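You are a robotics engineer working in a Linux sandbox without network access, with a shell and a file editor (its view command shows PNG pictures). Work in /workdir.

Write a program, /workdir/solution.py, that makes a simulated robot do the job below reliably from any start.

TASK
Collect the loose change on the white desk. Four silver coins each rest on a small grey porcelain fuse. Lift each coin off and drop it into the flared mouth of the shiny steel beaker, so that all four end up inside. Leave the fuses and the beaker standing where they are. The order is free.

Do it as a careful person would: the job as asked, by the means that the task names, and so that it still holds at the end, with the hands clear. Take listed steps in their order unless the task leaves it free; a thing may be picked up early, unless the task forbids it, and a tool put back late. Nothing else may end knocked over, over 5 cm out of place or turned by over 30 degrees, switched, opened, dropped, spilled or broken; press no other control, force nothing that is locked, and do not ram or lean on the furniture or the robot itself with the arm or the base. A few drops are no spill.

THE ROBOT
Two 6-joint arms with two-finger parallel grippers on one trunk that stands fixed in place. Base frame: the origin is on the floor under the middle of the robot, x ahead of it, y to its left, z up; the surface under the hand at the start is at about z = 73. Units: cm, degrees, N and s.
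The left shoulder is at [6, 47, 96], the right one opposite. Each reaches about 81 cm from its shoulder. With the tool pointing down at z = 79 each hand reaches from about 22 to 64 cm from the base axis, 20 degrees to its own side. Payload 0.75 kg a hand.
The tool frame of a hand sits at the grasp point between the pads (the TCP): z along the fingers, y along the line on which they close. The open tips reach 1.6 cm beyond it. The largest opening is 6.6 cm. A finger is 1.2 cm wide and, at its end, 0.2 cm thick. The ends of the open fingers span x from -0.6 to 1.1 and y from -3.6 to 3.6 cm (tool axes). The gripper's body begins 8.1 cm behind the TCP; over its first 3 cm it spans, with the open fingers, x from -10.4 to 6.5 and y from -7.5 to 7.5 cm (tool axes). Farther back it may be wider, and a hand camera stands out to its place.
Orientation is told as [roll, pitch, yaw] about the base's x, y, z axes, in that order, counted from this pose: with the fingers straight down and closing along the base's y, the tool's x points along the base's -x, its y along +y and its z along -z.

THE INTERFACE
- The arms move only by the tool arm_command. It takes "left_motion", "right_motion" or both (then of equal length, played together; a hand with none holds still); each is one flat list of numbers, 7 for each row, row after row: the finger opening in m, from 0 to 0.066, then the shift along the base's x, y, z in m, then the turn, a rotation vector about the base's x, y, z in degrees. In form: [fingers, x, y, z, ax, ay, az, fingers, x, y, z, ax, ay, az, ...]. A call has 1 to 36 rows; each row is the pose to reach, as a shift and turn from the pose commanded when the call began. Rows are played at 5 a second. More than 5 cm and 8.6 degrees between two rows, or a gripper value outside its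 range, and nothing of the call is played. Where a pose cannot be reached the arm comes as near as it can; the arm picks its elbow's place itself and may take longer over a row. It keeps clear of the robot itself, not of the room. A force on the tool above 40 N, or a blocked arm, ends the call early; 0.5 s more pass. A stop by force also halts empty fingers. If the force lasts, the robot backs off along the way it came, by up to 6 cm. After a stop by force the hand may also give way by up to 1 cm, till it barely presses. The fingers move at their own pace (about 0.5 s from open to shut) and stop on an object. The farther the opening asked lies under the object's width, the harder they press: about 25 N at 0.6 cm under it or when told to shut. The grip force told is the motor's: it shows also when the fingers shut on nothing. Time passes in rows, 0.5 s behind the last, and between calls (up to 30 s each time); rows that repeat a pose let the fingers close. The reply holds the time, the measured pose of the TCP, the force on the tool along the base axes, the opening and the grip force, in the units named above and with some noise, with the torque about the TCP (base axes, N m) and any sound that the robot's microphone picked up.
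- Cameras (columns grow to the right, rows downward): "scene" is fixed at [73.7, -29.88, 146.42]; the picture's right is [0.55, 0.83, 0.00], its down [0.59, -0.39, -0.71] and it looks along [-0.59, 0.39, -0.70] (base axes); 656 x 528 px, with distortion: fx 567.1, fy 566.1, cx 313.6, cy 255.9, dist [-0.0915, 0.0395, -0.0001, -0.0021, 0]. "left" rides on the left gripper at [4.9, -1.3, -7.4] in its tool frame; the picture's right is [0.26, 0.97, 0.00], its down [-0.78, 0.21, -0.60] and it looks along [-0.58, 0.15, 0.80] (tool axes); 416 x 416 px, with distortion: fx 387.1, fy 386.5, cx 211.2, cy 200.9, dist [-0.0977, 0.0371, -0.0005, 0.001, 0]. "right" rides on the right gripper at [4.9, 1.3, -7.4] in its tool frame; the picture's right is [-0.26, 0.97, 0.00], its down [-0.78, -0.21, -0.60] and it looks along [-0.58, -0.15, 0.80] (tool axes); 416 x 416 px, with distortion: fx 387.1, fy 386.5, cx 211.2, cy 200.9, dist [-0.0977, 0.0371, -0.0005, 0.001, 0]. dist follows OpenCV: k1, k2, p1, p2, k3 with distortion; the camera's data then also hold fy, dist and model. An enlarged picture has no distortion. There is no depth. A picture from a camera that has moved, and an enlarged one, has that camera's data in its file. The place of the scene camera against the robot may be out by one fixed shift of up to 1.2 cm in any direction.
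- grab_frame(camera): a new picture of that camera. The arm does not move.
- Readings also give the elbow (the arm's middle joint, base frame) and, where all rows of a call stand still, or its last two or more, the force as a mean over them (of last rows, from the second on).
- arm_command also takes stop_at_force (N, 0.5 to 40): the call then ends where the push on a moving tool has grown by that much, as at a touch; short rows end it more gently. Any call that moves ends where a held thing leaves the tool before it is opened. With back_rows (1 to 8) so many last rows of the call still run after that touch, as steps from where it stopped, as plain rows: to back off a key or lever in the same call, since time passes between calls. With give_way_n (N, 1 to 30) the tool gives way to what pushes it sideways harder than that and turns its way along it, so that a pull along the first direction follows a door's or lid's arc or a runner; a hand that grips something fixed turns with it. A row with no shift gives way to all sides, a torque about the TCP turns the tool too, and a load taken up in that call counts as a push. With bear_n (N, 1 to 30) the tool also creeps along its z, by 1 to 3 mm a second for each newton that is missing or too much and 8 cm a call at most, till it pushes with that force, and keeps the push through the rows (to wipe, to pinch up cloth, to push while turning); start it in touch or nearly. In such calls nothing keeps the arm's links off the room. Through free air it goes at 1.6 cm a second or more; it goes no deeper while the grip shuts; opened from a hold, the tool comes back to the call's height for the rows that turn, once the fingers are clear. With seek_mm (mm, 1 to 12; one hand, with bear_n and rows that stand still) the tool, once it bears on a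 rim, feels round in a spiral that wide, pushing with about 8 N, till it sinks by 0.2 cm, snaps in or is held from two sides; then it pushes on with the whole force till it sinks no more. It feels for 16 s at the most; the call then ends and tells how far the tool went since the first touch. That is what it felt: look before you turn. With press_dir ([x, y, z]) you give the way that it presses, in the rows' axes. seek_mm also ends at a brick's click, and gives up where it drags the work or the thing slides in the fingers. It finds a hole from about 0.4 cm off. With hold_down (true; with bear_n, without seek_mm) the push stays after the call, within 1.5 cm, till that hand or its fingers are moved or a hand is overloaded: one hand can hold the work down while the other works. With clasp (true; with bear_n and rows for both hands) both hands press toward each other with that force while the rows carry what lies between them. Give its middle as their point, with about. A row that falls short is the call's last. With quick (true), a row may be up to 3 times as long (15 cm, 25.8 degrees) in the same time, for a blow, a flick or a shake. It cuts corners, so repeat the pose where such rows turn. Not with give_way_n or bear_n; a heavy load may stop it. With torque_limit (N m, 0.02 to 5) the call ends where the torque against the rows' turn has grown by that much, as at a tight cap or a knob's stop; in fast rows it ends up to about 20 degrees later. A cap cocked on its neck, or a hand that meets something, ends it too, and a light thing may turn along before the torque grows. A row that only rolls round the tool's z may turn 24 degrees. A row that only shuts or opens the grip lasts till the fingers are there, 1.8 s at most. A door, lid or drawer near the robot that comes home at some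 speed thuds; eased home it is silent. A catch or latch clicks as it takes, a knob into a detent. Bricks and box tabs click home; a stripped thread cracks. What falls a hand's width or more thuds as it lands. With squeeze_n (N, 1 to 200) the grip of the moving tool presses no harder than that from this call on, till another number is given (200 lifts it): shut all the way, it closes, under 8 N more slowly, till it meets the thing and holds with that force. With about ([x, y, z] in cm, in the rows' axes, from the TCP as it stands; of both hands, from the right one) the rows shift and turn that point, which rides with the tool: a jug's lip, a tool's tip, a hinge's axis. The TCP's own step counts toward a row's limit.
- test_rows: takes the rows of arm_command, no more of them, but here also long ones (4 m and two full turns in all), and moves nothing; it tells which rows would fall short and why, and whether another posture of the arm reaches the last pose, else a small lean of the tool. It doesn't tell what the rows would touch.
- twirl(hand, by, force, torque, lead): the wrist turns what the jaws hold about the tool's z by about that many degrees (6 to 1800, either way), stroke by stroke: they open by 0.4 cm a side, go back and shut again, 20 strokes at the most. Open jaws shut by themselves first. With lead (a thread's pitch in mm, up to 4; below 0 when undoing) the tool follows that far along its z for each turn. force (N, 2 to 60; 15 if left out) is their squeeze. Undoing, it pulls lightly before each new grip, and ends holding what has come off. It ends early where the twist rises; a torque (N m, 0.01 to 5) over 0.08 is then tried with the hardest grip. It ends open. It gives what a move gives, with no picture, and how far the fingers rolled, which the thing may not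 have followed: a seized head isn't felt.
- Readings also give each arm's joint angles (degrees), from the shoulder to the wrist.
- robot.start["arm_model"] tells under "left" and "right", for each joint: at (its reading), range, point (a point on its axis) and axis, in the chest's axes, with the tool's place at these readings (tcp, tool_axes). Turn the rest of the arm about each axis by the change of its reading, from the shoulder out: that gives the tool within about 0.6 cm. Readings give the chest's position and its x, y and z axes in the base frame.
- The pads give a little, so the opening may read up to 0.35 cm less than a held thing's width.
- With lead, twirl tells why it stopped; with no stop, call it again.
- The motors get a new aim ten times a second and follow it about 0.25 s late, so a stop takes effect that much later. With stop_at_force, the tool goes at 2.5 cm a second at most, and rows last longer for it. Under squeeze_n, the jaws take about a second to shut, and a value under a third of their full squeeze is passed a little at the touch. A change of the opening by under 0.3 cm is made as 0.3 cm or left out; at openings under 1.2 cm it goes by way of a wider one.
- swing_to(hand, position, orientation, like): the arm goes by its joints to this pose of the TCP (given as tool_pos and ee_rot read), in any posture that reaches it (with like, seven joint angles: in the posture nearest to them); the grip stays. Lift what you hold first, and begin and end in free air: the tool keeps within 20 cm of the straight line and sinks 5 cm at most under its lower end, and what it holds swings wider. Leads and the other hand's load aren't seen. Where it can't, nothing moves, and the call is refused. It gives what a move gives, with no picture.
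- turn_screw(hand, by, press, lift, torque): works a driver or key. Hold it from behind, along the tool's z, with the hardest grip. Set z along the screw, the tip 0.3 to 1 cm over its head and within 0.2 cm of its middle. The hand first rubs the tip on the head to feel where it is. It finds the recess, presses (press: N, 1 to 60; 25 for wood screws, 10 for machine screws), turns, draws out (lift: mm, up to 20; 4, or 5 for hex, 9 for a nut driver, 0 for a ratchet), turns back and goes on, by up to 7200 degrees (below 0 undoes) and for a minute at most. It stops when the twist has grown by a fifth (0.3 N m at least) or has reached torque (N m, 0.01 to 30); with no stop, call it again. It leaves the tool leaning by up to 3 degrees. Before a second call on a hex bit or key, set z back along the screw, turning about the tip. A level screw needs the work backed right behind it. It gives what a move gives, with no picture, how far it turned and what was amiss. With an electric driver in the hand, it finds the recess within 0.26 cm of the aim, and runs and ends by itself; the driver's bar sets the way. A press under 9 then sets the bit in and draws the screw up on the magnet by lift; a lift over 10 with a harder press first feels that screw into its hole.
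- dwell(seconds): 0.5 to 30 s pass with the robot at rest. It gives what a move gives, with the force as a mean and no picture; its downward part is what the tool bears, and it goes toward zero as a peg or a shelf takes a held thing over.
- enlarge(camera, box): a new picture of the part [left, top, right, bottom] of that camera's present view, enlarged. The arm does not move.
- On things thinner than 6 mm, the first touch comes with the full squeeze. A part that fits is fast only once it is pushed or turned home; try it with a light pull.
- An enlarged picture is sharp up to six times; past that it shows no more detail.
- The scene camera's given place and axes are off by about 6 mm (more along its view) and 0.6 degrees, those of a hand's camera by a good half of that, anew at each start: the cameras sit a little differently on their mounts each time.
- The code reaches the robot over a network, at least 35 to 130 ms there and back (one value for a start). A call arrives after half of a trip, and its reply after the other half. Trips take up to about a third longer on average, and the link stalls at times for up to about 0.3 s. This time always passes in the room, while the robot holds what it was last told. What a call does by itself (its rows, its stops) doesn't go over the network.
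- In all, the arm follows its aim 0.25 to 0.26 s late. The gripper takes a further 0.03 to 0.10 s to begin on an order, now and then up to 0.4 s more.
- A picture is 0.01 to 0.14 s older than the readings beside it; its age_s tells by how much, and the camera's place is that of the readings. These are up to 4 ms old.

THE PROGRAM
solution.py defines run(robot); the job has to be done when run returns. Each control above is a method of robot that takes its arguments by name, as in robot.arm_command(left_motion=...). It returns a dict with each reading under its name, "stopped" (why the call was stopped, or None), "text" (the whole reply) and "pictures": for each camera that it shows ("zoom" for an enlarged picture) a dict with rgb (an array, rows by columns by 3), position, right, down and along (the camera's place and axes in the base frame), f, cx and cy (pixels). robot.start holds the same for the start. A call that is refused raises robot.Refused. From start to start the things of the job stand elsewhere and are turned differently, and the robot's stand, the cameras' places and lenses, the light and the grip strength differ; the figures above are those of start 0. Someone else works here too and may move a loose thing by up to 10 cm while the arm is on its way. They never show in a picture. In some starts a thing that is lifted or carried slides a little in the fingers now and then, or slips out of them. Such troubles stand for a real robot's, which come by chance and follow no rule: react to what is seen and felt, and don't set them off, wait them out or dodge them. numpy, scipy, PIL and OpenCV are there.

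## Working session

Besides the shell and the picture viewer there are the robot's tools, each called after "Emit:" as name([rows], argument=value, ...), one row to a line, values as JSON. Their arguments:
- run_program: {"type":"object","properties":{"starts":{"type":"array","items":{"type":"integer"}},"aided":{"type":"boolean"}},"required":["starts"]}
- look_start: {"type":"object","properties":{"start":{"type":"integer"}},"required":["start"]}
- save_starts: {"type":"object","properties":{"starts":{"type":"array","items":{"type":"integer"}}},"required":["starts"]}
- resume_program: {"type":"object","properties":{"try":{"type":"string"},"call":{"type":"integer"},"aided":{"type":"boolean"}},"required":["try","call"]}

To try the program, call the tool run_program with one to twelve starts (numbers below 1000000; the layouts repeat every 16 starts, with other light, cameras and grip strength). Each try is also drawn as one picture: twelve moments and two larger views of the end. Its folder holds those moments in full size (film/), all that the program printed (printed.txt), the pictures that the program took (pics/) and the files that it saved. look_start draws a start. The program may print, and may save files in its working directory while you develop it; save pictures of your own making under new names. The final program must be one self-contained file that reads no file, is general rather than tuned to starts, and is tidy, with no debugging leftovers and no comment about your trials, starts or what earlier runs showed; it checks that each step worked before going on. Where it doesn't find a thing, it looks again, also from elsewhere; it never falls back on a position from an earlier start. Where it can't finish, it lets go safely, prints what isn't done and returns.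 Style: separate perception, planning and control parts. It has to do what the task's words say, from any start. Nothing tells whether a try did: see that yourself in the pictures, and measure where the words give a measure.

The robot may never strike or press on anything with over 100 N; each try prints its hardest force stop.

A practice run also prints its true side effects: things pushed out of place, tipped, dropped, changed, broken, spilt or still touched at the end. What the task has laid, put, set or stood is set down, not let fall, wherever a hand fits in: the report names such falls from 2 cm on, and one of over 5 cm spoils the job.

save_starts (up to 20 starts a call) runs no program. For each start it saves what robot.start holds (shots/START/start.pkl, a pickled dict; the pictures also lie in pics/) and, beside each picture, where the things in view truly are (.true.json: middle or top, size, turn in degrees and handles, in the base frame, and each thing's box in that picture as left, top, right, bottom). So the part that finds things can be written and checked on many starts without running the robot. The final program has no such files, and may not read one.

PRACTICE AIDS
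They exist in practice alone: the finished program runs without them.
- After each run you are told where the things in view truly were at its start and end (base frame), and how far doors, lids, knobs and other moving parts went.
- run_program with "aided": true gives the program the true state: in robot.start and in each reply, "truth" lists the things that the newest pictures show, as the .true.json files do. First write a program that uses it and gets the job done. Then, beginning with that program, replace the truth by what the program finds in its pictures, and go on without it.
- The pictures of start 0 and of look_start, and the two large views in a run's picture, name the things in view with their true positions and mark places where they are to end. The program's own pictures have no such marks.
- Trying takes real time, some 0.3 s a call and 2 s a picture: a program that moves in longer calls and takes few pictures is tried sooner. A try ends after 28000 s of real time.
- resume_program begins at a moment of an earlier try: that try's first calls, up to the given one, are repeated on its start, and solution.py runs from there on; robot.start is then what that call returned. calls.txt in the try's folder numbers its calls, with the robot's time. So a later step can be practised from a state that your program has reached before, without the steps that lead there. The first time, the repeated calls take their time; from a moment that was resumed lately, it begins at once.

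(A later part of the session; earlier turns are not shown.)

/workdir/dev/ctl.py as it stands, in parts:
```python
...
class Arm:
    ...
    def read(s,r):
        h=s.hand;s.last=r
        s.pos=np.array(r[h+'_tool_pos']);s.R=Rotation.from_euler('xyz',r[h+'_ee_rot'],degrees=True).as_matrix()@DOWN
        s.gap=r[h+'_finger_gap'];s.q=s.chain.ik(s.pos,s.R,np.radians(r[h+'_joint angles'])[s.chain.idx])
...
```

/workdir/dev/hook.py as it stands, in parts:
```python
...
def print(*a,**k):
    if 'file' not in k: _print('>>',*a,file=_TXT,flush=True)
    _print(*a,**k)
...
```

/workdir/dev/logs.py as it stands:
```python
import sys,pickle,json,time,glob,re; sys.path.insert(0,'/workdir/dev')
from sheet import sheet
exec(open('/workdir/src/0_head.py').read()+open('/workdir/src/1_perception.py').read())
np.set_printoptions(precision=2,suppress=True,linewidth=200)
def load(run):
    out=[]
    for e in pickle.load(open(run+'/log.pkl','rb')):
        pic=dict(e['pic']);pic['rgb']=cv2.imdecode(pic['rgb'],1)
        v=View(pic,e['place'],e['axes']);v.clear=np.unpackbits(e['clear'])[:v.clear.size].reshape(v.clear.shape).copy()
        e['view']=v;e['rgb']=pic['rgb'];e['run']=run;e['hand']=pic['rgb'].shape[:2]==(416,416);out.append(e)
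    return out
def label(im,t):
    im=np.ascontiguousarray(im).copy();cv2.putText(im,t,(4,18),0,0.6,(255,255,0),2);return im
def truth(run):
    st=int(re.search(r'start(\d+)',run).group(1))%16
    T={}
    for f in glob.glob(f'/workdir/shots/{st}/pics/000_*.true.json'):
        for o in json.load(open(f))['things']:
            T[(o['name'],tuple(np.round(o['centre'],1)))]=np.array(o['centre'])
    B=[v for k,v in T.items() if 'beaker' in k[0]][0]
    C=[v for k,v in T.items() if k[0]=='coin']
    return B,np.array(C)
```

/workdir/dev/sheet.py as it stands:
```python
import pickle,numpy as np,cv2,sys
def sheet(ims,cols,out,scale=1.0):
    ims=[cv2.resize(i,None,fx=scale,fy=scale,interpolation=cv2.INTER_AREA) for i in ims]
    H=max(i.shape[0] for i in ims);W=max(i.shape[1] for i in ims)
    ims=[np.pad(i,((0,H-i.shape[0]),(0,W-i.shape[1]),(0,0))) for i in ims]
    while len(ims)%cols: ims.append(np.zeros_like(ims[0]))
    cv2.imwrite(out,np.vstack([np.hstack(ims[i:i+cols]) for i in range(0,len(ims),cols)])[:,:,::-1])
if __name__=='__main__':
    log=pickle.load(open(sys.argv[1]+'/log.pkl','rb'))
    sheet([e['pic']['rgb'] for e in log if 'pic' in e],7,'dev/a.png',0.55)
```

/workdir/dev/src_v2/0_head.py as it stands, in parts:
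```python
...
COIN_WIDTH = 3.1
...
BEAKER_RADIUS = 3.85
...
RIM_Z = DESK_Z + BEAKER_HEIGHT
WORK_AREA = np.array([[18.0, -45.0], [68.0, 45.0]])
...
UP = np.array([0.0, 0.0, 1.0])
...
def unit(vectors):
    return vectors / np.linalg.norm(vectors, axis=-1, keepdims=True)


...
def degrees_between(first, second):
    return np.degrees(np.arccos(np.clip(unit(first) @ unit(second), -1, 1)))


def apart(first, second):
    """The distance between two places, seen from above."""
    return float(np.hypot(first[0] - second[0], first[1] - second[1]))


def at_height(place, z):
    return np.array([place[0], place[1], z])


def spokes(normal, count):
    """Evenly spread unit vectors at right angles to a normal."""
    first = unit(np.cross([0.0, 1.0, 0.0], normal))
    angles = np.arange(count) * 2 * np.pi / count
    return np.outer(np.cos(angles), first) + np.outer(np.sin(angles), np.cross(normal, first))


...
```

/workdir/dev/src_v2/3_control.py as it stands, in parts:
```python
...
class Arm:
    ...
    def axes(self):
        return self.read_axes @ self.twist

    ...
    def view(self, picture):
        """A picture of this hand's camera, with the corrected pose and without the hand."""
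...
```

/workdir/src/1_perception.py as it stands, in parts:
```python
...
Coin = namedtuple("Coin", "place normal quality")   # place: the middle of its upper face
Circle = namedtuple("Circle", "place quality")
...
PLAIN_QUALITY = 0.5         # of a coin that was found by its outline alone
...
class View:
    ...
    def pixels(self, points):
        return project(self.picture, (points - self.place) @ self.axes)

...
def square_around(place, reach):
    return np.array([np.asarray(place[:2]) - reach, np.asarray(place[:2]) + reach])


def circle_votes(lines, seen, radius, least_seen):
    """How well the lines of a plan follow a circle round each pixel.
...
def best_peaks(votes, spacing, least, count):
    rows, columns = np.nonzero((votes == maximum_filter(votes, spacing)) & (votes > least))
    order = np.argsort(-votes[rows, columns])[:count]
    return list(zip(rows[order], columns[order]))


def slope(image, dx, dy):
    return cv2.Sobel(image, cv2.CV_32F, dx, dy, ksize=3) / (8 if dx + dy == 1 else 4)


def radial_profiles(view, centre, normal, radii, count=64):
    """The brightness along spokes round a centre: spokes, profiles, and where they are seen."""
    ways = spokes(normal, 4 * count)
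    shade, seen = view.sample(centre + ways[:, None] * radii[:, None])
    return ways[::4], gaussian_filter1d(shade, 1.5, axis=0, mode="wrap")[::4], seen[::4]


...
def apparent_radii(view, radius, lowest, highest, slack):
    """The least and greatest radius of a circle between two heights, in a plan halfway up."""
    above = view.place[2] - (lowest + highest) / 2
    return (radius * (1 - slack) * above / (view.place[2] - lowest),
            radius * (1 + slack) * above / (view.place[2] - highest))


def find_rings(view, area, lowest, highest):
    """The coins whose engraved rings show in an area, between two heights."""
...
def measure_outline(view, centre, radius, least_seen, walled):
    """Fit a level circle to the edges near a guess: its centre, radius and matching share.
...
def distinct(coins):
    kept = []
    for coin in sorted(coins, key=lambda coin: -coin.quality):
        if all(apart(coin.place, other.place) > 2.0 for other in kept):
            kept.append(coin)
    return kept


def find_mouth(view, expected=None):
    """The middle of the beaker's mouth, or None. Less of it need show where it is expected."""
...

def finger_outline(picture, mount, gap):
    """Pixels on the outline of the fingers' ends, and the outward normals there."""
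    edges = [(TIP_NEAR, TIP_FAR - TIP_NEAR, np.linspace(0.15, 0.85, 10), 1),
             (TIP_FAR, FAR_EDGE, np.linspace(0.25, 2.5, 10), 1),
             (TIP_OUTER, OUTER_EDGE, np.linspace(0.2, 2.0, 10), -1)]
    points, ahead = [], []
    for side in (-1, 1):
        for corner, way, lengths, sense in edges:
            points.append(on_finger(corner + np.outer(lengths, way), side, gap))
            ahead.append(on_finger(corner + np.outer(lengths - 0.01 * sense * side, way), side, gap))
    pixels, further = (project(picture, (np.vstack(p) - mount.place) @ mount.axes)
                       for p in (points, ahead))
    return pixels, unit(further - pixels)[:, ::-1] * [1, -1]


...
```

```bash
cd /workdir && cat > dev/t7.py <<'EOF'
exec(open('/workdir/dev/logs.py').read())
runs=sorted(sum([glob.glob('/workdir/runs/'+a) for a in sys.argv[1:]],[]))
rows=[];bad=[]
for run in runs:
    B,C=truth(run)
    for e in load(run):
        if e['fn']!='find_mouth': continue
        t=time.time();m=find_mouth(e['view'],*e['args'],**e['kw']);dt=time.time()-t
        old=e['out']
        kind=('hand' if e['hand'] else 'scene')
        lean=degrees_between(e['view'].axes[:,2],-UP)
        if m is None or old is None or apart(m.place,B)>2.5:
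            print(run[-18:],e['n'],kind,'new',m and (m.place,round(m.quality,2)),'old',old and (old[0],round(old[1],2)),'B',B,f'camz {e["view"].place[2]:.1f}')
        if m: rows.append((e['hand'],e['view'].place[2],m.place[0]-B[0],m.place[1]-B[1],m.place[2]-84,m.quality,dt, *( (m.place-old[0]) if old else [np.nan]*3)))
R=np.array(rows)
for h in (0,1):
    r=R[R[:,0]==h];print(h,len(r));print(np.nanpercentile(r[:,1:],[0,5,50,95,100],axis=0))
EOF
python3 dev/t7.py '008*' '010*'
```

```text
r/runs/008_start18 41 scene new (array([60.42, 46.9 , 80.54]), np.float64(0.64)) old (array([35.57,  5.32, 84.  ]), np.float64(0.54)) B [34.3  6.  78.5] camz 148.5
r/runs/008_start22 20 scene new (array([61.49, 31.58, 88.87]), np.float64(0.56)) old None B [41.1 -0.9 78.5] camz 138.7
r/runs/008_start24 81 hand new (array([47.79, -2.76, 82.99]), np.float64(0.76)) old None B [47.4 -2.2 78.5] camz 95.1
r/runs/008_start24 103 hand new None old None B [47.4 -2.2 78.5] camz 95.1
r/runs/008_start24 107 hand new None old (array([47.14, -2.01, 84.  ]), np.float64(0.63)) B [47.4 -2.2 78.5] camz 93.6
r/runs/008_start26 61 scene new None old None B [34.4  4.2 78.5] camz 134.9
r/runs/008_start26 71 hand new None old (array([34.42,  3.54, 84.  ]), np.float64(0.71)) B [34.4  4.2 78.5] camz 96.3
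r/runs/008_start29 16 scene new (array([34.3 ,  2.93, 80.49]), np.float64(0.89)) old (array([31.61,  4.77, 84.  ]), np.float64(0.89)) B [32.   4.9 78.5] camz 149.5
r/runs/008_start29 22 scene new (array([34.3 ,  2.93, 80.48]), np.float64(0.88)) old (array([31.61,  4.77, 84.  ]), np.float64(0.86)) B [32.   4.9 78.5] camz 149.5
r/runs/008_start29 40 scene new (array([34.3 ,  2.93, 80.49]), np.float64(0.88)) old (array([31.62,  4.78, 84.  ]), np.float64(0.88)) B [32.   4.9 78.5] camz 149.5
r/runs/008_start29 83 scene new (array([34.39,  2.86, 80.38]), np.float64(0.84)) old (array([31.61,  4.76, 84.  ]), np.float64(0.81)) B [32.   4.9 78.5] camz 149.5
r/runs/008_start30 53 hand new None old (array([46.48,  2.27, 84.  ]), np.float64(0.83)) B [46.5  2.3 78.5] camz 96.2
r/runs/008_start30 131 hand new None old (array([46.88,  3.05, 84.  ]), np.float64(0.54)) B [46.5  2.3 78.5] camz 94.9
runs/010_start1047 34 hand new (array([40.33,  6.38, 84.83]), np.float64(0.37)) old None B [40.8  6.7 78.5] camz 94.6
runs/010_start1047 38 hand new None old (array([41.43,  7.35, 84.  ]), np.float64(0.49)) B [40.8  6.7 78.5] camz 93.7
ns/010_start271828 83 scene new None old None B [38.2 -1.5 78.5] camz 149.3
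ns/010_start333333 15 scene new (array([32.53,  1.13, 81.34]), np.float64(0.83)) old (array([31.02,  2.32, 84.  ]), np.float64(0.84)) B [30.6  2.9 78.5] camz 158.2
ns/010_start333333 21 scene new (array([32.54,  1.13, 81.33]), np.float64(0.83)) old (array([31.02,  2.31, 84.  ]), np.float64(0.86)) B [30.6  2.9 78.5] camz 158.2
ns/010_start333333 41 scene new (array([32.62,  1.07, 81.2 ]), np.float64(0.85)) old (array([31.03,  2.32, 84.  ]), np.float64(0.86)) B [30.6  2.9 78.5] camz 158.2
ns/010_start333333 84 scene new (array([32.43,  1.18, 81.46]), np.float64(0.85)) old (array([30.99,  2.31, 84.  ]), np.float64(0.89)) B [30.6  2.9 78.5] camz 158.2
uns/010_start40075 34 hand new None old None B [35.6  8.9 78.5] camz 95.5
uns/010_start40075 48 hand new None old (array([35.49,  8.9 , 84.  ]), np.float64(0.87)) B [35.6  8.9 78.5] camz 95.5
uns/010_start40075 139 hand new None old None B [35.6  8.9 78.5] camz 94.8
uns/010_start40075 143 hand new None old (array([35.62,  8.89, 84.  ]), np.float64(0.59)) B [35.6  8.9 78.5] camz 94.3
uns/010_start52311 35 hand new None old (array([41.97,  8.72, 84.  ]), np.float64(0.51)) B [40.8  6.7 78.5] camz 94.2
uns/010_start52311 38 hand new None old (array([40.43,  7.94, 84.  ]), np.float64(0.58)) B [40.8  6.7 78.5] camz 90.1
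uns/010_start52311 44 hand new (array([40.68,  8.42, 83.31]), np.float64(0.5)) old None B [40.8  6.7 78.5] camz 91.0
uns/010_start52311 69 hand new None old None B [40.8  6.7 78.5] camz 94.5
/runs/010_start615 32 hand new (array([41.44,  6.92, 83.66]), np.float64(0.54)) old None B [40.8  6.7 78.5] camz 94.6
uns/010_start90210 61 scene new None old None B [34.3  6.  78.5] camz 153.2
ns/010_start999001 64 scene new None old None B [39.2  1.5 78.5] camz 158.8
0 103
[[134.86  -1.33  -2.04  -3.62   0.56   0.27  -1.8   -1.98  -3.62]
 [135.45  -1.25  -1.77  -3.36   0.63   0.3   -1.71  -1.9   -3.37]
 [148.48  -0.15   0.    -1.54   0.82   0.38  -0.33  -0.24  -1.55]
 [158.16   2.3    1.5   -0.23   0.88   0.41   2.53   1.96  -0.24]
 [158.79  26.12  40.9    4.87   0.91   0.44  24.85  41.58  -0.05]]
1 178
[[90.91 -0.67 -0.83 -1.83  0.37  0.05 -0.81 -0.72 -1.83]
 [91.38 -0.26 -0.53 -1.05  0.51  0.06 -0.4  -0.35 -1.1 ]
 [94.68  0.06 -0.05  0.04  0.84  0.08 -0.03 -0.    0.04]
 [96.76  0.62  0.47  0.52  0.96  0.11  0.39  0.17  0.47]
 [97.3   1.33  1.72  0.83  0.98  0.12  0.65  0.49  0.72]]
```

```bash
cd /workdir && diff dev/src_v2/1_perception.py src/1_perception.py; cat dev/t6.py
```

```text
4c4
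< Mouth = namedtuple("Mouth", "place quality")
---
> Circle = namedtuple("Circle", "place quality")
6a7,8
> PLAIN_QUALITY = 0.5         # of a coin that was found by its outline alone
> 
183,187c185,196
< def find_coins(view, area, lowest, highest):
<     """The coins in an area whose faces lie between two heights, the clearest first."""
<     step, z = 0.06, (lowest + highest) / 2
<     plan = view.plan(z, area, step)
<     if plan is None or view.place[2] < highest + 1:
---
> def apparent_radii(view, radius, lowest, highest, slack):
>     """The least and greatest radius of a circle between two heights, in a plan halfway up."""
>     above = view.place[2] - (lowest + highest) / 2
>     return (radius * (1 - slack) * above / (view.place[2] - lowest),
>             radius * (1 + slack) * above / (view.place[2] - highest))
> 
> 
> def find_rings(view, area, lowest, highest):
>     """The coins whose engraved rings show in an area, between two heights."""
>     step = 0.06
>     plan = view.plan((lowest + highest) / 2, area, step)
>     if plan is None:
194,195c203
<     smallest, largest = (COIN_RING * (view.place[2] - z) / (view.place[2] - h) * slack
<                          for h, slack in ((lowest, 0.94), (highest, 1.06)))
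---
>     smallest, largest = apparent_radii(view, COIN_RING, lowest, highest, 0.06)
198,204c206,208
<     coins = []
<     for peak in best_peaks(votes, 15, 0.07, 8):
<         coin = measure_coin(view, points[peak], smallest, largest)
<         if (coin and coin.quality > 0.6 and degrees_between(coin.normal, UP) < 35
<                 and lowest - 1.0 < coin.place[2] < highest + 1.0):
<             coins.append(coin)
<     return distinct(coins)
---
>     coins = (measure_coin(view, points[peak], smallest, largest)
>              for peak in best_peaks(votes, 15, 0.07, 8))
>     return [coin for coin in coins if coin and degrees_between(coin.normal, UP) < 35]
207,212c211,212
< def distinct(coins):
<     kept = []
<     for coin in sorted(coins, key=lambda coin: -coin.quality):
<         if all(apart(coin.place, other.place) > 2.0 for other in kept):
<             kept.append(coin)
<     return kept
---
> def measure_outline(view, centre, radius, least_seen, walled):
>     """Fit a level circle to the edges near a guess: its centre, radius and matching share.
214,225c214,225
< 
< def measure_mouth(view, centre, least_seen):
<     """Fit the beaker's rim near a centre; the quality is the share of it with a round edge."""
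<     step, radius = 0.03, BEAKER_RADIUS
<     for slack in (0.5, 0.35, 0.25):
<         radii = radius + np.arange(-0.7, 0.7, step)
<         ways, profiles, seen = radial_profiles(view, centre, UP, radii)
<         near = np.abs(radii - radius) < slack
<         seen = seen[:, np.abs(radii - radius) < slack + 0.1].all(axis=1)
<         edges = np.abs(gaussian_filter1d(profiles, 2.5, axis=1, order=1, mode="nearest")) / step
<         edges *= (edges == maximum_filter(edges, (1, 5))) & near
<         marked = seen & (edges.max(axis=1) > 0.25)
---
>     A walled thing shows a second edge on the camera's side, so that side is left out of the fit.
>     """
>     scale = guessed = radius
>     radii = np.arange(-0.2, 0.2, 0.008)
>     for slack in (0.12, 0.09, 0.06):
>         ways, profiles, seen = radial_profiles(view, centre, UP, radius + scale * radii)
>         seen = seen[:, np.abs(radii) < slack + 0.025].all(axis=1)
>         if walled:
>             seen &= ways @ unit(at_height(view.place - centre, 0.0)) < 0.4
>         edges = np.abs(gaussian_filter1d(profiles, 2.5, axis=1, order=1, mode="nearest"))
>         edges *= (edges == maximum_filter(edges, (1, 5))) & (np.abs(radii) < slack)
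>         marked = seen & (edges.max(axis=1) > 0.004)
228c228
<         rim = (centre + ways * radii[edges.argmax(axis=1)][:, None])[marked, :2]
---
>         rim = (centre + ways * (radius + scale * radii[edges.argmax(axis=1)])[:, None])[marked, :2]
231,232c231,232
<                                     guess[2] - BEAKER_RADIUS),
<             np.append(centre[:2], radius), loss="cauchy", f_scale=0.12)
---
>                                     0.5 * (guess[2] - guessed)),
>             np.append(centre[:2], radius), loss="cauchy", f_scale=0.03 * scale)
234,237c234,235
<     if abs(radius - BEAKER_RADIUS) > 0.55:
<         return None
<     share = (np.abs(fit.fun[:-1]) < 0.18).sum() / max(seen.sum(), least_seen * len(ways))
<     return Mouth(centre, share)
---
>     matching = (np.abs(fit.fun[:-1]) < 0.047 * scale).sum()
>     return centre, radius, matching / max(seen.sum(), least_seen * len(ways))
240,246c238,243
< def find_mouth(view, expected=None):
<     """The middle of the beaker's mouth, or None. Less of it need show where it is expected."""
<     step = 0.1
<     area, least_seen = (WORK_AREA, 0.65) if expected is None else (square_around(expected, 5), 0.3)
<     plan = view.plan(RIM_Z, area + [[-5.0], [5.0]], step)
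<     if plan is None or view.place[2] < RIM_Z + 2:
<         return None
---
> def find_outlines(view, area, radius, lowest, highest, least_seen, walled=False):
>     """Level circles of a known radius, with their centres in an area and between two heights."""
>     step = radius / 32
>     plan = view.plan((lowest + highest) / 2, area + np.array([[-1.4], [1.4]]) * radius, step)
>     if plan is None:
>         return []
250c247
<     edges /= np.abs(edges) + 0.015 ** 2
---
>     edges /= np.abs(edges) + 0.012 ** 2
252,253c249,251
<     votes = np.max([circle_votes(edges, seen, (BEAKER_RADIUS + more) / step, least_seen)
<                     for more in (-0.3, -0.15, 0.0, 0.15, 0.3)], axis=0)
---
>     smallest, largest = apparent_radii(view, radius, lowest, highest, 0.04)
>     radii = np.linspace(smallest, largest, int((largest - smallest) / step / 1.5) + 2)
>     votes = np.array([circle_votes(edges, seen, size / step, least_seen) for size in radii])
255,261c253,294
<     best = Mouth(None, 0.0)
<     for peak in best_peaks(votes, 21, 0.3, 3):
<         mouth = measure_mouth(view, points[peak], least_seen)
<         if mouth and mouth.quality * votes[peak] > best.quality:
<             best = Mouth(mouth.place, mouth.quality * votes[peak])
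<     foreseen = best.quality > 0.3 and expected is not None and apart(best.place, expected) < 1.5
<     return best if foreseen or best.quality > 0.5 else None
---
>     circles = []
>     for row, column in best_peaks(votes.max(axis=0), 19, 0.3, 4):
>         by_size = votes[:, row, column]
>         fit = measure_outline(view, points[row, column], radii[by_size.argmax()], least_seen, walled)
>         if fit and 0.96 * smallest < fit[1] < 1.04 * largest:
>             place = view.place + (fit[0] - view.place) * radius / fit[1]
>             circles.append(Circle(place, fit[2] * by_size.max()))
>     return circles
> 
> 
> def find_coins(view, area, lowest, highest, least_quality):
>     """The coins in an area whose faces lie between two heights, the clearest first.
> 
>     A coin's back has no ring, so a plain outline also counts, though for less.
>     """
>     if view.place[2] < highest + 2:
>         return []
>     plain = [Coin(circle.place, UP, PLAIN_QUALITY) for circle in
>              find_outlines(view, area, COIN_WIDTH / 2, lowest, highest, 0.6, walled=True)
>              if circle.quality > 0.6]
>     ringed = [coin for coin in find_rings(view, area, lowest, highest)
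>               if coin.quality > least_quality]
>     return distinct(coin for coin in ringed + plain if lowest - 1.0 < coin.place[2] < highest + 1.0)
> 
> 
> def distinct(coins):
>     kept = []
>     for coin in sorted(coins, key=lambda coin: -coin.quality):
>         if all(apart(coin.place, other.place) > 2.0 for other in kept):
>             kept.append(coin)
>     return kept
> 
> 
> def find_mouth(view, expected=None):
>     """The middle of the beaker's mouth, or None. Less of it need show where it is expected."""
>     area, least_seen = (WORK_AREA, 0.65) if expected is None else (square_around(expected, 5), 0.35)
>     circles = find_outlines(view, area, BEAKER_RADIUS, RIM_Z - 1.0, RIM_Z + 1.0, least_seen)
>     if not circles:
>         return None
>     best = max(circles, key=lambda circle: circle.quality)
>     foreseen = expected is not None and apart(best.place, expected) < 1.5
>     return best if best.quality > (0.3 if foreseen else 0.52) else None
from logs import *
import logs
# outline finder for coins against the ring results and the truth
err=[];miss=0;n=0;F=[];Q=[]
t0=time.time()
for r in sorted(sum((glob.glob('/workdir/runs/'+g) for g in sys.argv[1:]),[])):
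    B,C=truth(r)
    for e in load(r):
        if e['fn']!='find_coins':continue
        v=e['view'];a,lo,hi=e['args'][:3]
        cs=find_outlines(v,a,1.55,lo,hi,0.6,True);n+=1
        good=[o for o in e['out'] if o[2]>0.85]
        for o in good:
            m=[c for c in cs if apart(c.place,o[0])<2]
            if m:
                c=max(m,key=lambda c:c.quality);err.append([e['hand'],np.linalg.norm(o[0]-v.place),c.quality,*(c.place-o[0])])
            else: miss+=1
        for c in cs:
            if all(apart(c.place,o[0])>2 for o in good) and c.quality>0.4 and lo-1<c.place[2]<hi+1:F.append((r[-7:],e['n'],e['hand'],c.place.round(1),round(c.quality,2)))
err=np.array(err);print(n,'pictures',(time.time()-t0)/n,'s each; missed',miss)
for name,m in(('scene',err[:,0]==0),('hand far',(err[:,0]==1)&(err[:,1]>16)),('hand mid',(err[:,0]==1)&(err[:,1]<16)&(err[:,1]>11)),('hand near',(err[:,0]==1)&(err[:,1]<11))):
    print(name,m.sum(),'q pct',np.percentile(err[m,2],[5,25,50]),'dz pct',np.percentile(err[m,5],[5,25,50,75,95]),'xy95',np.percentile(np.hypot(err[m,3],err[m,4]),95).round(2))
for f in F:print(*f)
```

```bash
cd /workdir && python3 - <<'EOF'
p='src/1_perception.py';s=open(p).read()
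a=s.index('def measure_outline(');b=s.index('def distinct(')
s=s[:a]+'''def measure_outline(view, centre, radius, least_seen, walled):
    """Fit a level circle to the edges near a guess; its quality is the share that matches.

    A walled thing shows a second edge on the camera's side, so that side is left out of the fit.
    """
    guessed, offsets = radius, np.arange(-0.2, 0.2, 0.008)
    for slack in (0.13, 0.09, 0.065):
        radii = radius + guessed * offsets
        ways, profiles, seen = radial_profiles(view, centre, UP, radii)
        seen = seen[:, np.abs(offsets) < slack + 0.025].all(axis=1)
        if walled:
            seen &= ways @ unit(at_height(view.place - centre, 0.0)) < 0.4
        edges = np.abs(gaussian_filter1d(profiles, 2.5, axis=1, order=1, mode="nearest"))
        edges *= (edges == maximum_filter(edges, (1, 5))) & (np.abs(offsets) < slack)
        marked = seen & (edges.max(axis=1) > 0.005)
        if marked.sum() < 12:
            return None
        rim = (centre + ways * radii[edges.argmax(axis=1)][:, None])[marked, :2]
        fit = least_squares(
            lambda guess: np.append(np.linalg.norm(rim - guess[:2], axis=1) - guess[2],
                                    guess[2] - guessed),
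            np.append(centre[:2], radius), loss="cauchy", f_scale=0.03 * guessed)
        centre, radius = at_height(fit.x, centre[2]), fit.x[2]
    matching = (np.abs(fit.fun[:-1]) < 0.047 * guessed).sum()
    return Circle(centre, radius, matching / max(seen.sum(), least_seen * len(ways)))


def find_outlines(view, area, z, smallest, largest, least_seen, walled=False):
    """Round outlines in an area of the plan at height z, with radii in about the given range."""
    step = (smallest + largest) / 72
    plan = view.plan(z, area + [[-1.3 * largest], [1.3 * largest]], step)
    if plan is None:
        return []
    points, shade, seen = plan
    smooth = cv2.GaussianBlur(shade, (0, 0), 1.2)
    edges = (slope(smooth, 1, 0) + 1j * slope(smooth, 0, 1)) ** 2
    edges /= np.abs(edges) + 0.013 ** 2
    seen = cv2.erode(seen.astype(np.uint8), np.ones((5, 5), np.uint8))
    radii = np.linspace(smallest, largest, int((largest - smallest) / step / 1.5) + 2)
    votes = np.array([circle_votes(edges, seen, radius / step, least_seen) for radius in radii])
    votes *= ((points[..., :2] >= area[0]) & (points[..., :2] <= area[1])).all(axis=2)
    circles = []
    for row, column in best_peaks(votes.max(axis=0), 21, 0.3, 4):
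        by_size = votes[:, row, column]
        fit = measure_outline(view, points[row, column], radii[by_size.argmax()], least_seen, walled)
        if fit and 0.93 * smallest < fit.radius < 1.07 * largest:
            circles.append(fit._replace(quality=fit.quality * by_size.max()))
    return circles


def find_plain_coins(view, area, lowest, highest):
    """The coins whose outlines show in an area, between two heights."""
    radii = apparent_radii(view, COIN_WIDTH / 2, lowest, highest, 0.04)
    circles = find_outlines(view, area, (lowest + highest) / 2, *radii, 0.6, walled=True)
    return [Coin(view.place + (place - view.place) * COIN_WIDTH / 2 / radius, UP, PLAIN_QUALITY)
            for place, radius, quality in circles if quality > 0.6]


def find_coins(view, area, lowest, highest, least_quality):
    """The coins in an area whose faces lie between two heights, the clearest first.

    A coin's back has no ring, so a plain outline also counts, though for less.
    """
    if view.place[2] < highest + 2:
        return []
    coins = [coin for coin in find_rings(view, area, lowest, highest)
             if coin.quality > least_quality] + find_plain_coins(view, area, lowest, highest)
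    return distinct(coin for coin in coins if lowest - 1.0 < coin.place[2] < highest + 1.0)


'''+s[b:]
a=s.index('def find_mouth(');b=s.index('def finger_outline(')
s=s[:a]+'''def find_mouth(view, expected=None):
    """The middle of the beaker's mouth, or None. Less of it need show where it is expected."""
    if view.place[2] < RIM_Z + 2:
        return None
    area, least_seen = (WORK_AREA, 0.65) if expected is None else (square_around(expected, 5), 0.3)
    circles = find_outlines(view, area, RIM_Z, BEAKER_RADIUS - 0.3, BEAKER_RADIUS + 0.3, least_seen)
    if not circles:
        return None
    best = max(circles, key=lambda circle: circle.quality)
    foreseen = expected is not None and apart(best.place, expected) < 1.5
    return best if best.quality > (0.3 if foreseen else 0.55) else None


'''+s[b:]
s=s.replace('Circle = namedtuple("Circle", "place quality")','Circle = namedtuple("Circle", "place radius quality")')
open(p,'w').write(s)
EOF
python3 dev/t7.py '008*' '010*'
```

```text
r/runs/008_start18 41 scene new (array([60.96, 42.64, 84.  ]), np.float64(0.67)) old (array([35.57,  5.32, 84.  ]), np.float64(0.54)) B [34.3  6.  78.5] camz 148.5
r/runs/008_start22 20 scene new (array([61.34, 39.84, 84.  ]), np.float64(0.55)) old None B [41.1 -0.9 78.5] camz 138.7
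r/runs/008_start24 81 hand new None old None B [47.4 -2.2 78.5] camz 95.1
r/runs/008_start24 103 hand new None old None B [47.4 -2.2 78.5] camz 95.1
r/runs/008_start26 61 scene new None old None B [34.4  4.2 78.5] camz 134.9
runs/010_start1047 34 hand new (array([41.01,  7.1 , 84.  ]), np.float64(0.47)) old None B [40.8  6.7 78.5] camz 94.6
runs/010_start1047 38 hand new None old (array([41.43,  7.35, 84.  ]), np.float64(0.49)) B [40.8  6.7 78.5] camz 93.7
runs/010_start1047 58 hand new None old (array([41.16,  6.9 , 84.  ]), np.float64(0.89)) B [40.8  6.7 78.5] camz 94.9
ns/010_start271828 83 scene new None old None B [38.2 -1.5 78.5] camz 149.3
uns/010_start40075 34 hand new None old None B [35.6  8.9 78.5] camz 95.5
uns/010_start40075 48 hand new None old (array([35.49,  8.9 , 84.  ]), np.float64(0.87)) B [35.6  8.9 78.5] camz 95.5
uns/010_start40075 139 hand new (array([35.69,  8.87, 84.  ]), np.float64(0.45)) old None B [35.6  8.9 78.5] camz 94.8
uns/010_start52311 35 hand new None old (array([41.97,  8.72, 84.  ]), np.float64(0.51)) B [40.8  6.7 78.5] camz 94.2
uns/010_start52311 38 hand new None old (array([40.43,  7.94, 84.  ]), np.float64(0.58)) B [40.8  6.7 78.5] camz 90.1
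uns/010_start52311 44 hand new (array([40.21,  7.74, 84.  ]), np.float64(0.73)) old None B [40.8  6.7 78.5] camz 91.0
uns/010_start52311 69 hand new None old None B [40.8  6.7 78.5] camz 94.5
/runs/010_start615 32 hand new None old None B [40.8  6.7 78.5] camz 94.6
/runs/010_start615 54 hand new None old (array([41.33,  6.84, 84.  ]), np.float64(0.52)) B [40.8  6.7 78.5] camz 94.6
uns/010_start90210 61 scene new None old None B [34.3  6.  78.5] camz 153.2
ns/010_start999001 64 scene new None old None B [39.2  1.5 78.5] camz 158.8
0 103
[[134.86  -1.33  -1.06   0.     0.55   0.39  -0.15  -0.02   0.  ]
 [135.45  -0.5   -1.01   0.     0.64   0.4   -0.01  -0.01   0.  ]
 [148.48   0.39   0.29   0.     0.82   0.46  -0.     0.     0.  ]
 [158.16   1.53   1.81   0.     0.87   0.51   0.01   0.05   0.  ]
 [158.79  26.66  40.74   0.     0.89   0.55  25.39  37.33   0.  ]]
1 180
[[90.91 -0.59 -0.81  0.    0.41  0.04 -0.52 -0.45  0.  ]
 [91.39 -0.22 -0.54  0.    0.57  0.05 -0.2  -0.15  0.  ]
 [94.76  0.1  -0.02  0.    0.83  0.07 -0.    0.    0.  ]
 [96.75  0.41  0.68  0.    0.96  0.09  0.02  0.1   0.  ]
 [97.3   0.79  1.2   0.    0.98  0.1   0.2   0.64  0.  ]]
```

```bash
cd /workdir && cat > dev/t8.py <<'EOF'
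exec(open('/workdir/dev/logs.py').read())
want=[('008_start18',41),('008_start22',20),('010_start1047',38),('010_start1047',58),('010_start40075',48),('010_start52311',35),('010_start52311',38),('010_start615',54)]
ims=[]
for r,n in want:
    B,C=truth('runs/'+r)
    for e in load('runs/'+r):
        if e['fn']=='find_mouth' and e['n']==n:
            v=e['view'];ex=e['args'][0] if e['args'] else None
            area,ls=(WORK_AREA,0.65) if ex is None else (square_around(ex,5),0.3)
            cs=find_outlines(v,area,RIM_Z,BEAKER_RADIUS-.3,BEAKER_RADIUS+.3,ls)
            print(r,n,'exp',ex,'B',B,[(c.place[:2],round(float(c.radius),2),round(float(c.quality),2)) for c in cs])
            im=e['rgb'].copy()
            for c in cs:
                px=v.pixels(c.place+c.radius*spokes(UP,48))
                for p in px: cv2.circle(im,tuple(int(x) for x in p),1,(255,0,0),-1)
            ims.append(label(cv2.resize(im,(416,416)),f'{r[-6:]} {n}'))
cv2.imwrite('dev/a.png',np.vstack([np.hstack(ims[:4]),np.hstack(ims[4:])])[...,::-1])
EOF
python3 dev/t8.py
```

```text
008_start18 41 exp None B [34.3  6.  78.5] [(array([60.96, 42.64]), 3.65, 0.67), (array([35.55,  5.3 ]), 3.74, 0.54), (array([ 60.04, -10.84]), 4.06, 0.41), (array([ 63.28, -11.09]), 3.63, 0.33)]
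008_start22 20 exp None B [41.1 -0.9 78.5] [(array([61.34, 39.84]), 4.23, 0.55), (array([ 59.36, -14.28]), 4.15, 0.38), (array([ 39.7 , -19.43]), 3.34, 0.35)]
010_start1047 38 exp [41.26  5.91 84.  ] B [40.8  6.7 78.5] [(array([41.5 ,  7.63]), 3.59, 0.51), (array([38.32,  1.27]), 3.83, 0.41), (array([44.19,  6.88]), 4.18, 0.35)]
010_start1047 58 exp [41.43  7.35 84.  ] B [40.8  6.7 78.5] [(array([43.16,  8.96]), 3.54, 0.43), (array([45.07,  8.37]), 3.99, 0.27)]
010_start40075 48 exp [35.62  8.5  84.  ] B [35.6  8.9 78.5] [(array([40.09, 10.73]), 3.68, 0.36), (array([35.08,  3.86]), 3.57, 0.27), (array([36.89, 11.48]), 3.54, 0.21)]
010_start52311 35 exp [41.08  6.91 84.  ] B [40.8  6.7 78.5] [(array([42.15,  9.14]), 3.36, 0.52), (array([36.23,  1.74]), 3.76, 0.23), (array([38.91,  1.41]), 4.06, 0.18)]
010_start52311 38 exp [41.97  8.72 84.  ] B [40.8  6.7 78.5] [(array([40.49,  8.03]), 3.65, 0.5), (array([39.23,  5.75]), 3.56, 0.36)]
010_start615 54 exp [41.    7.07 84.  ] B [40.8  6.7 78.5] [(array([36.52,  2.07]), 3.38, 0.24), (array([39.18,  2.86]), 3.87, 0.25)]
```

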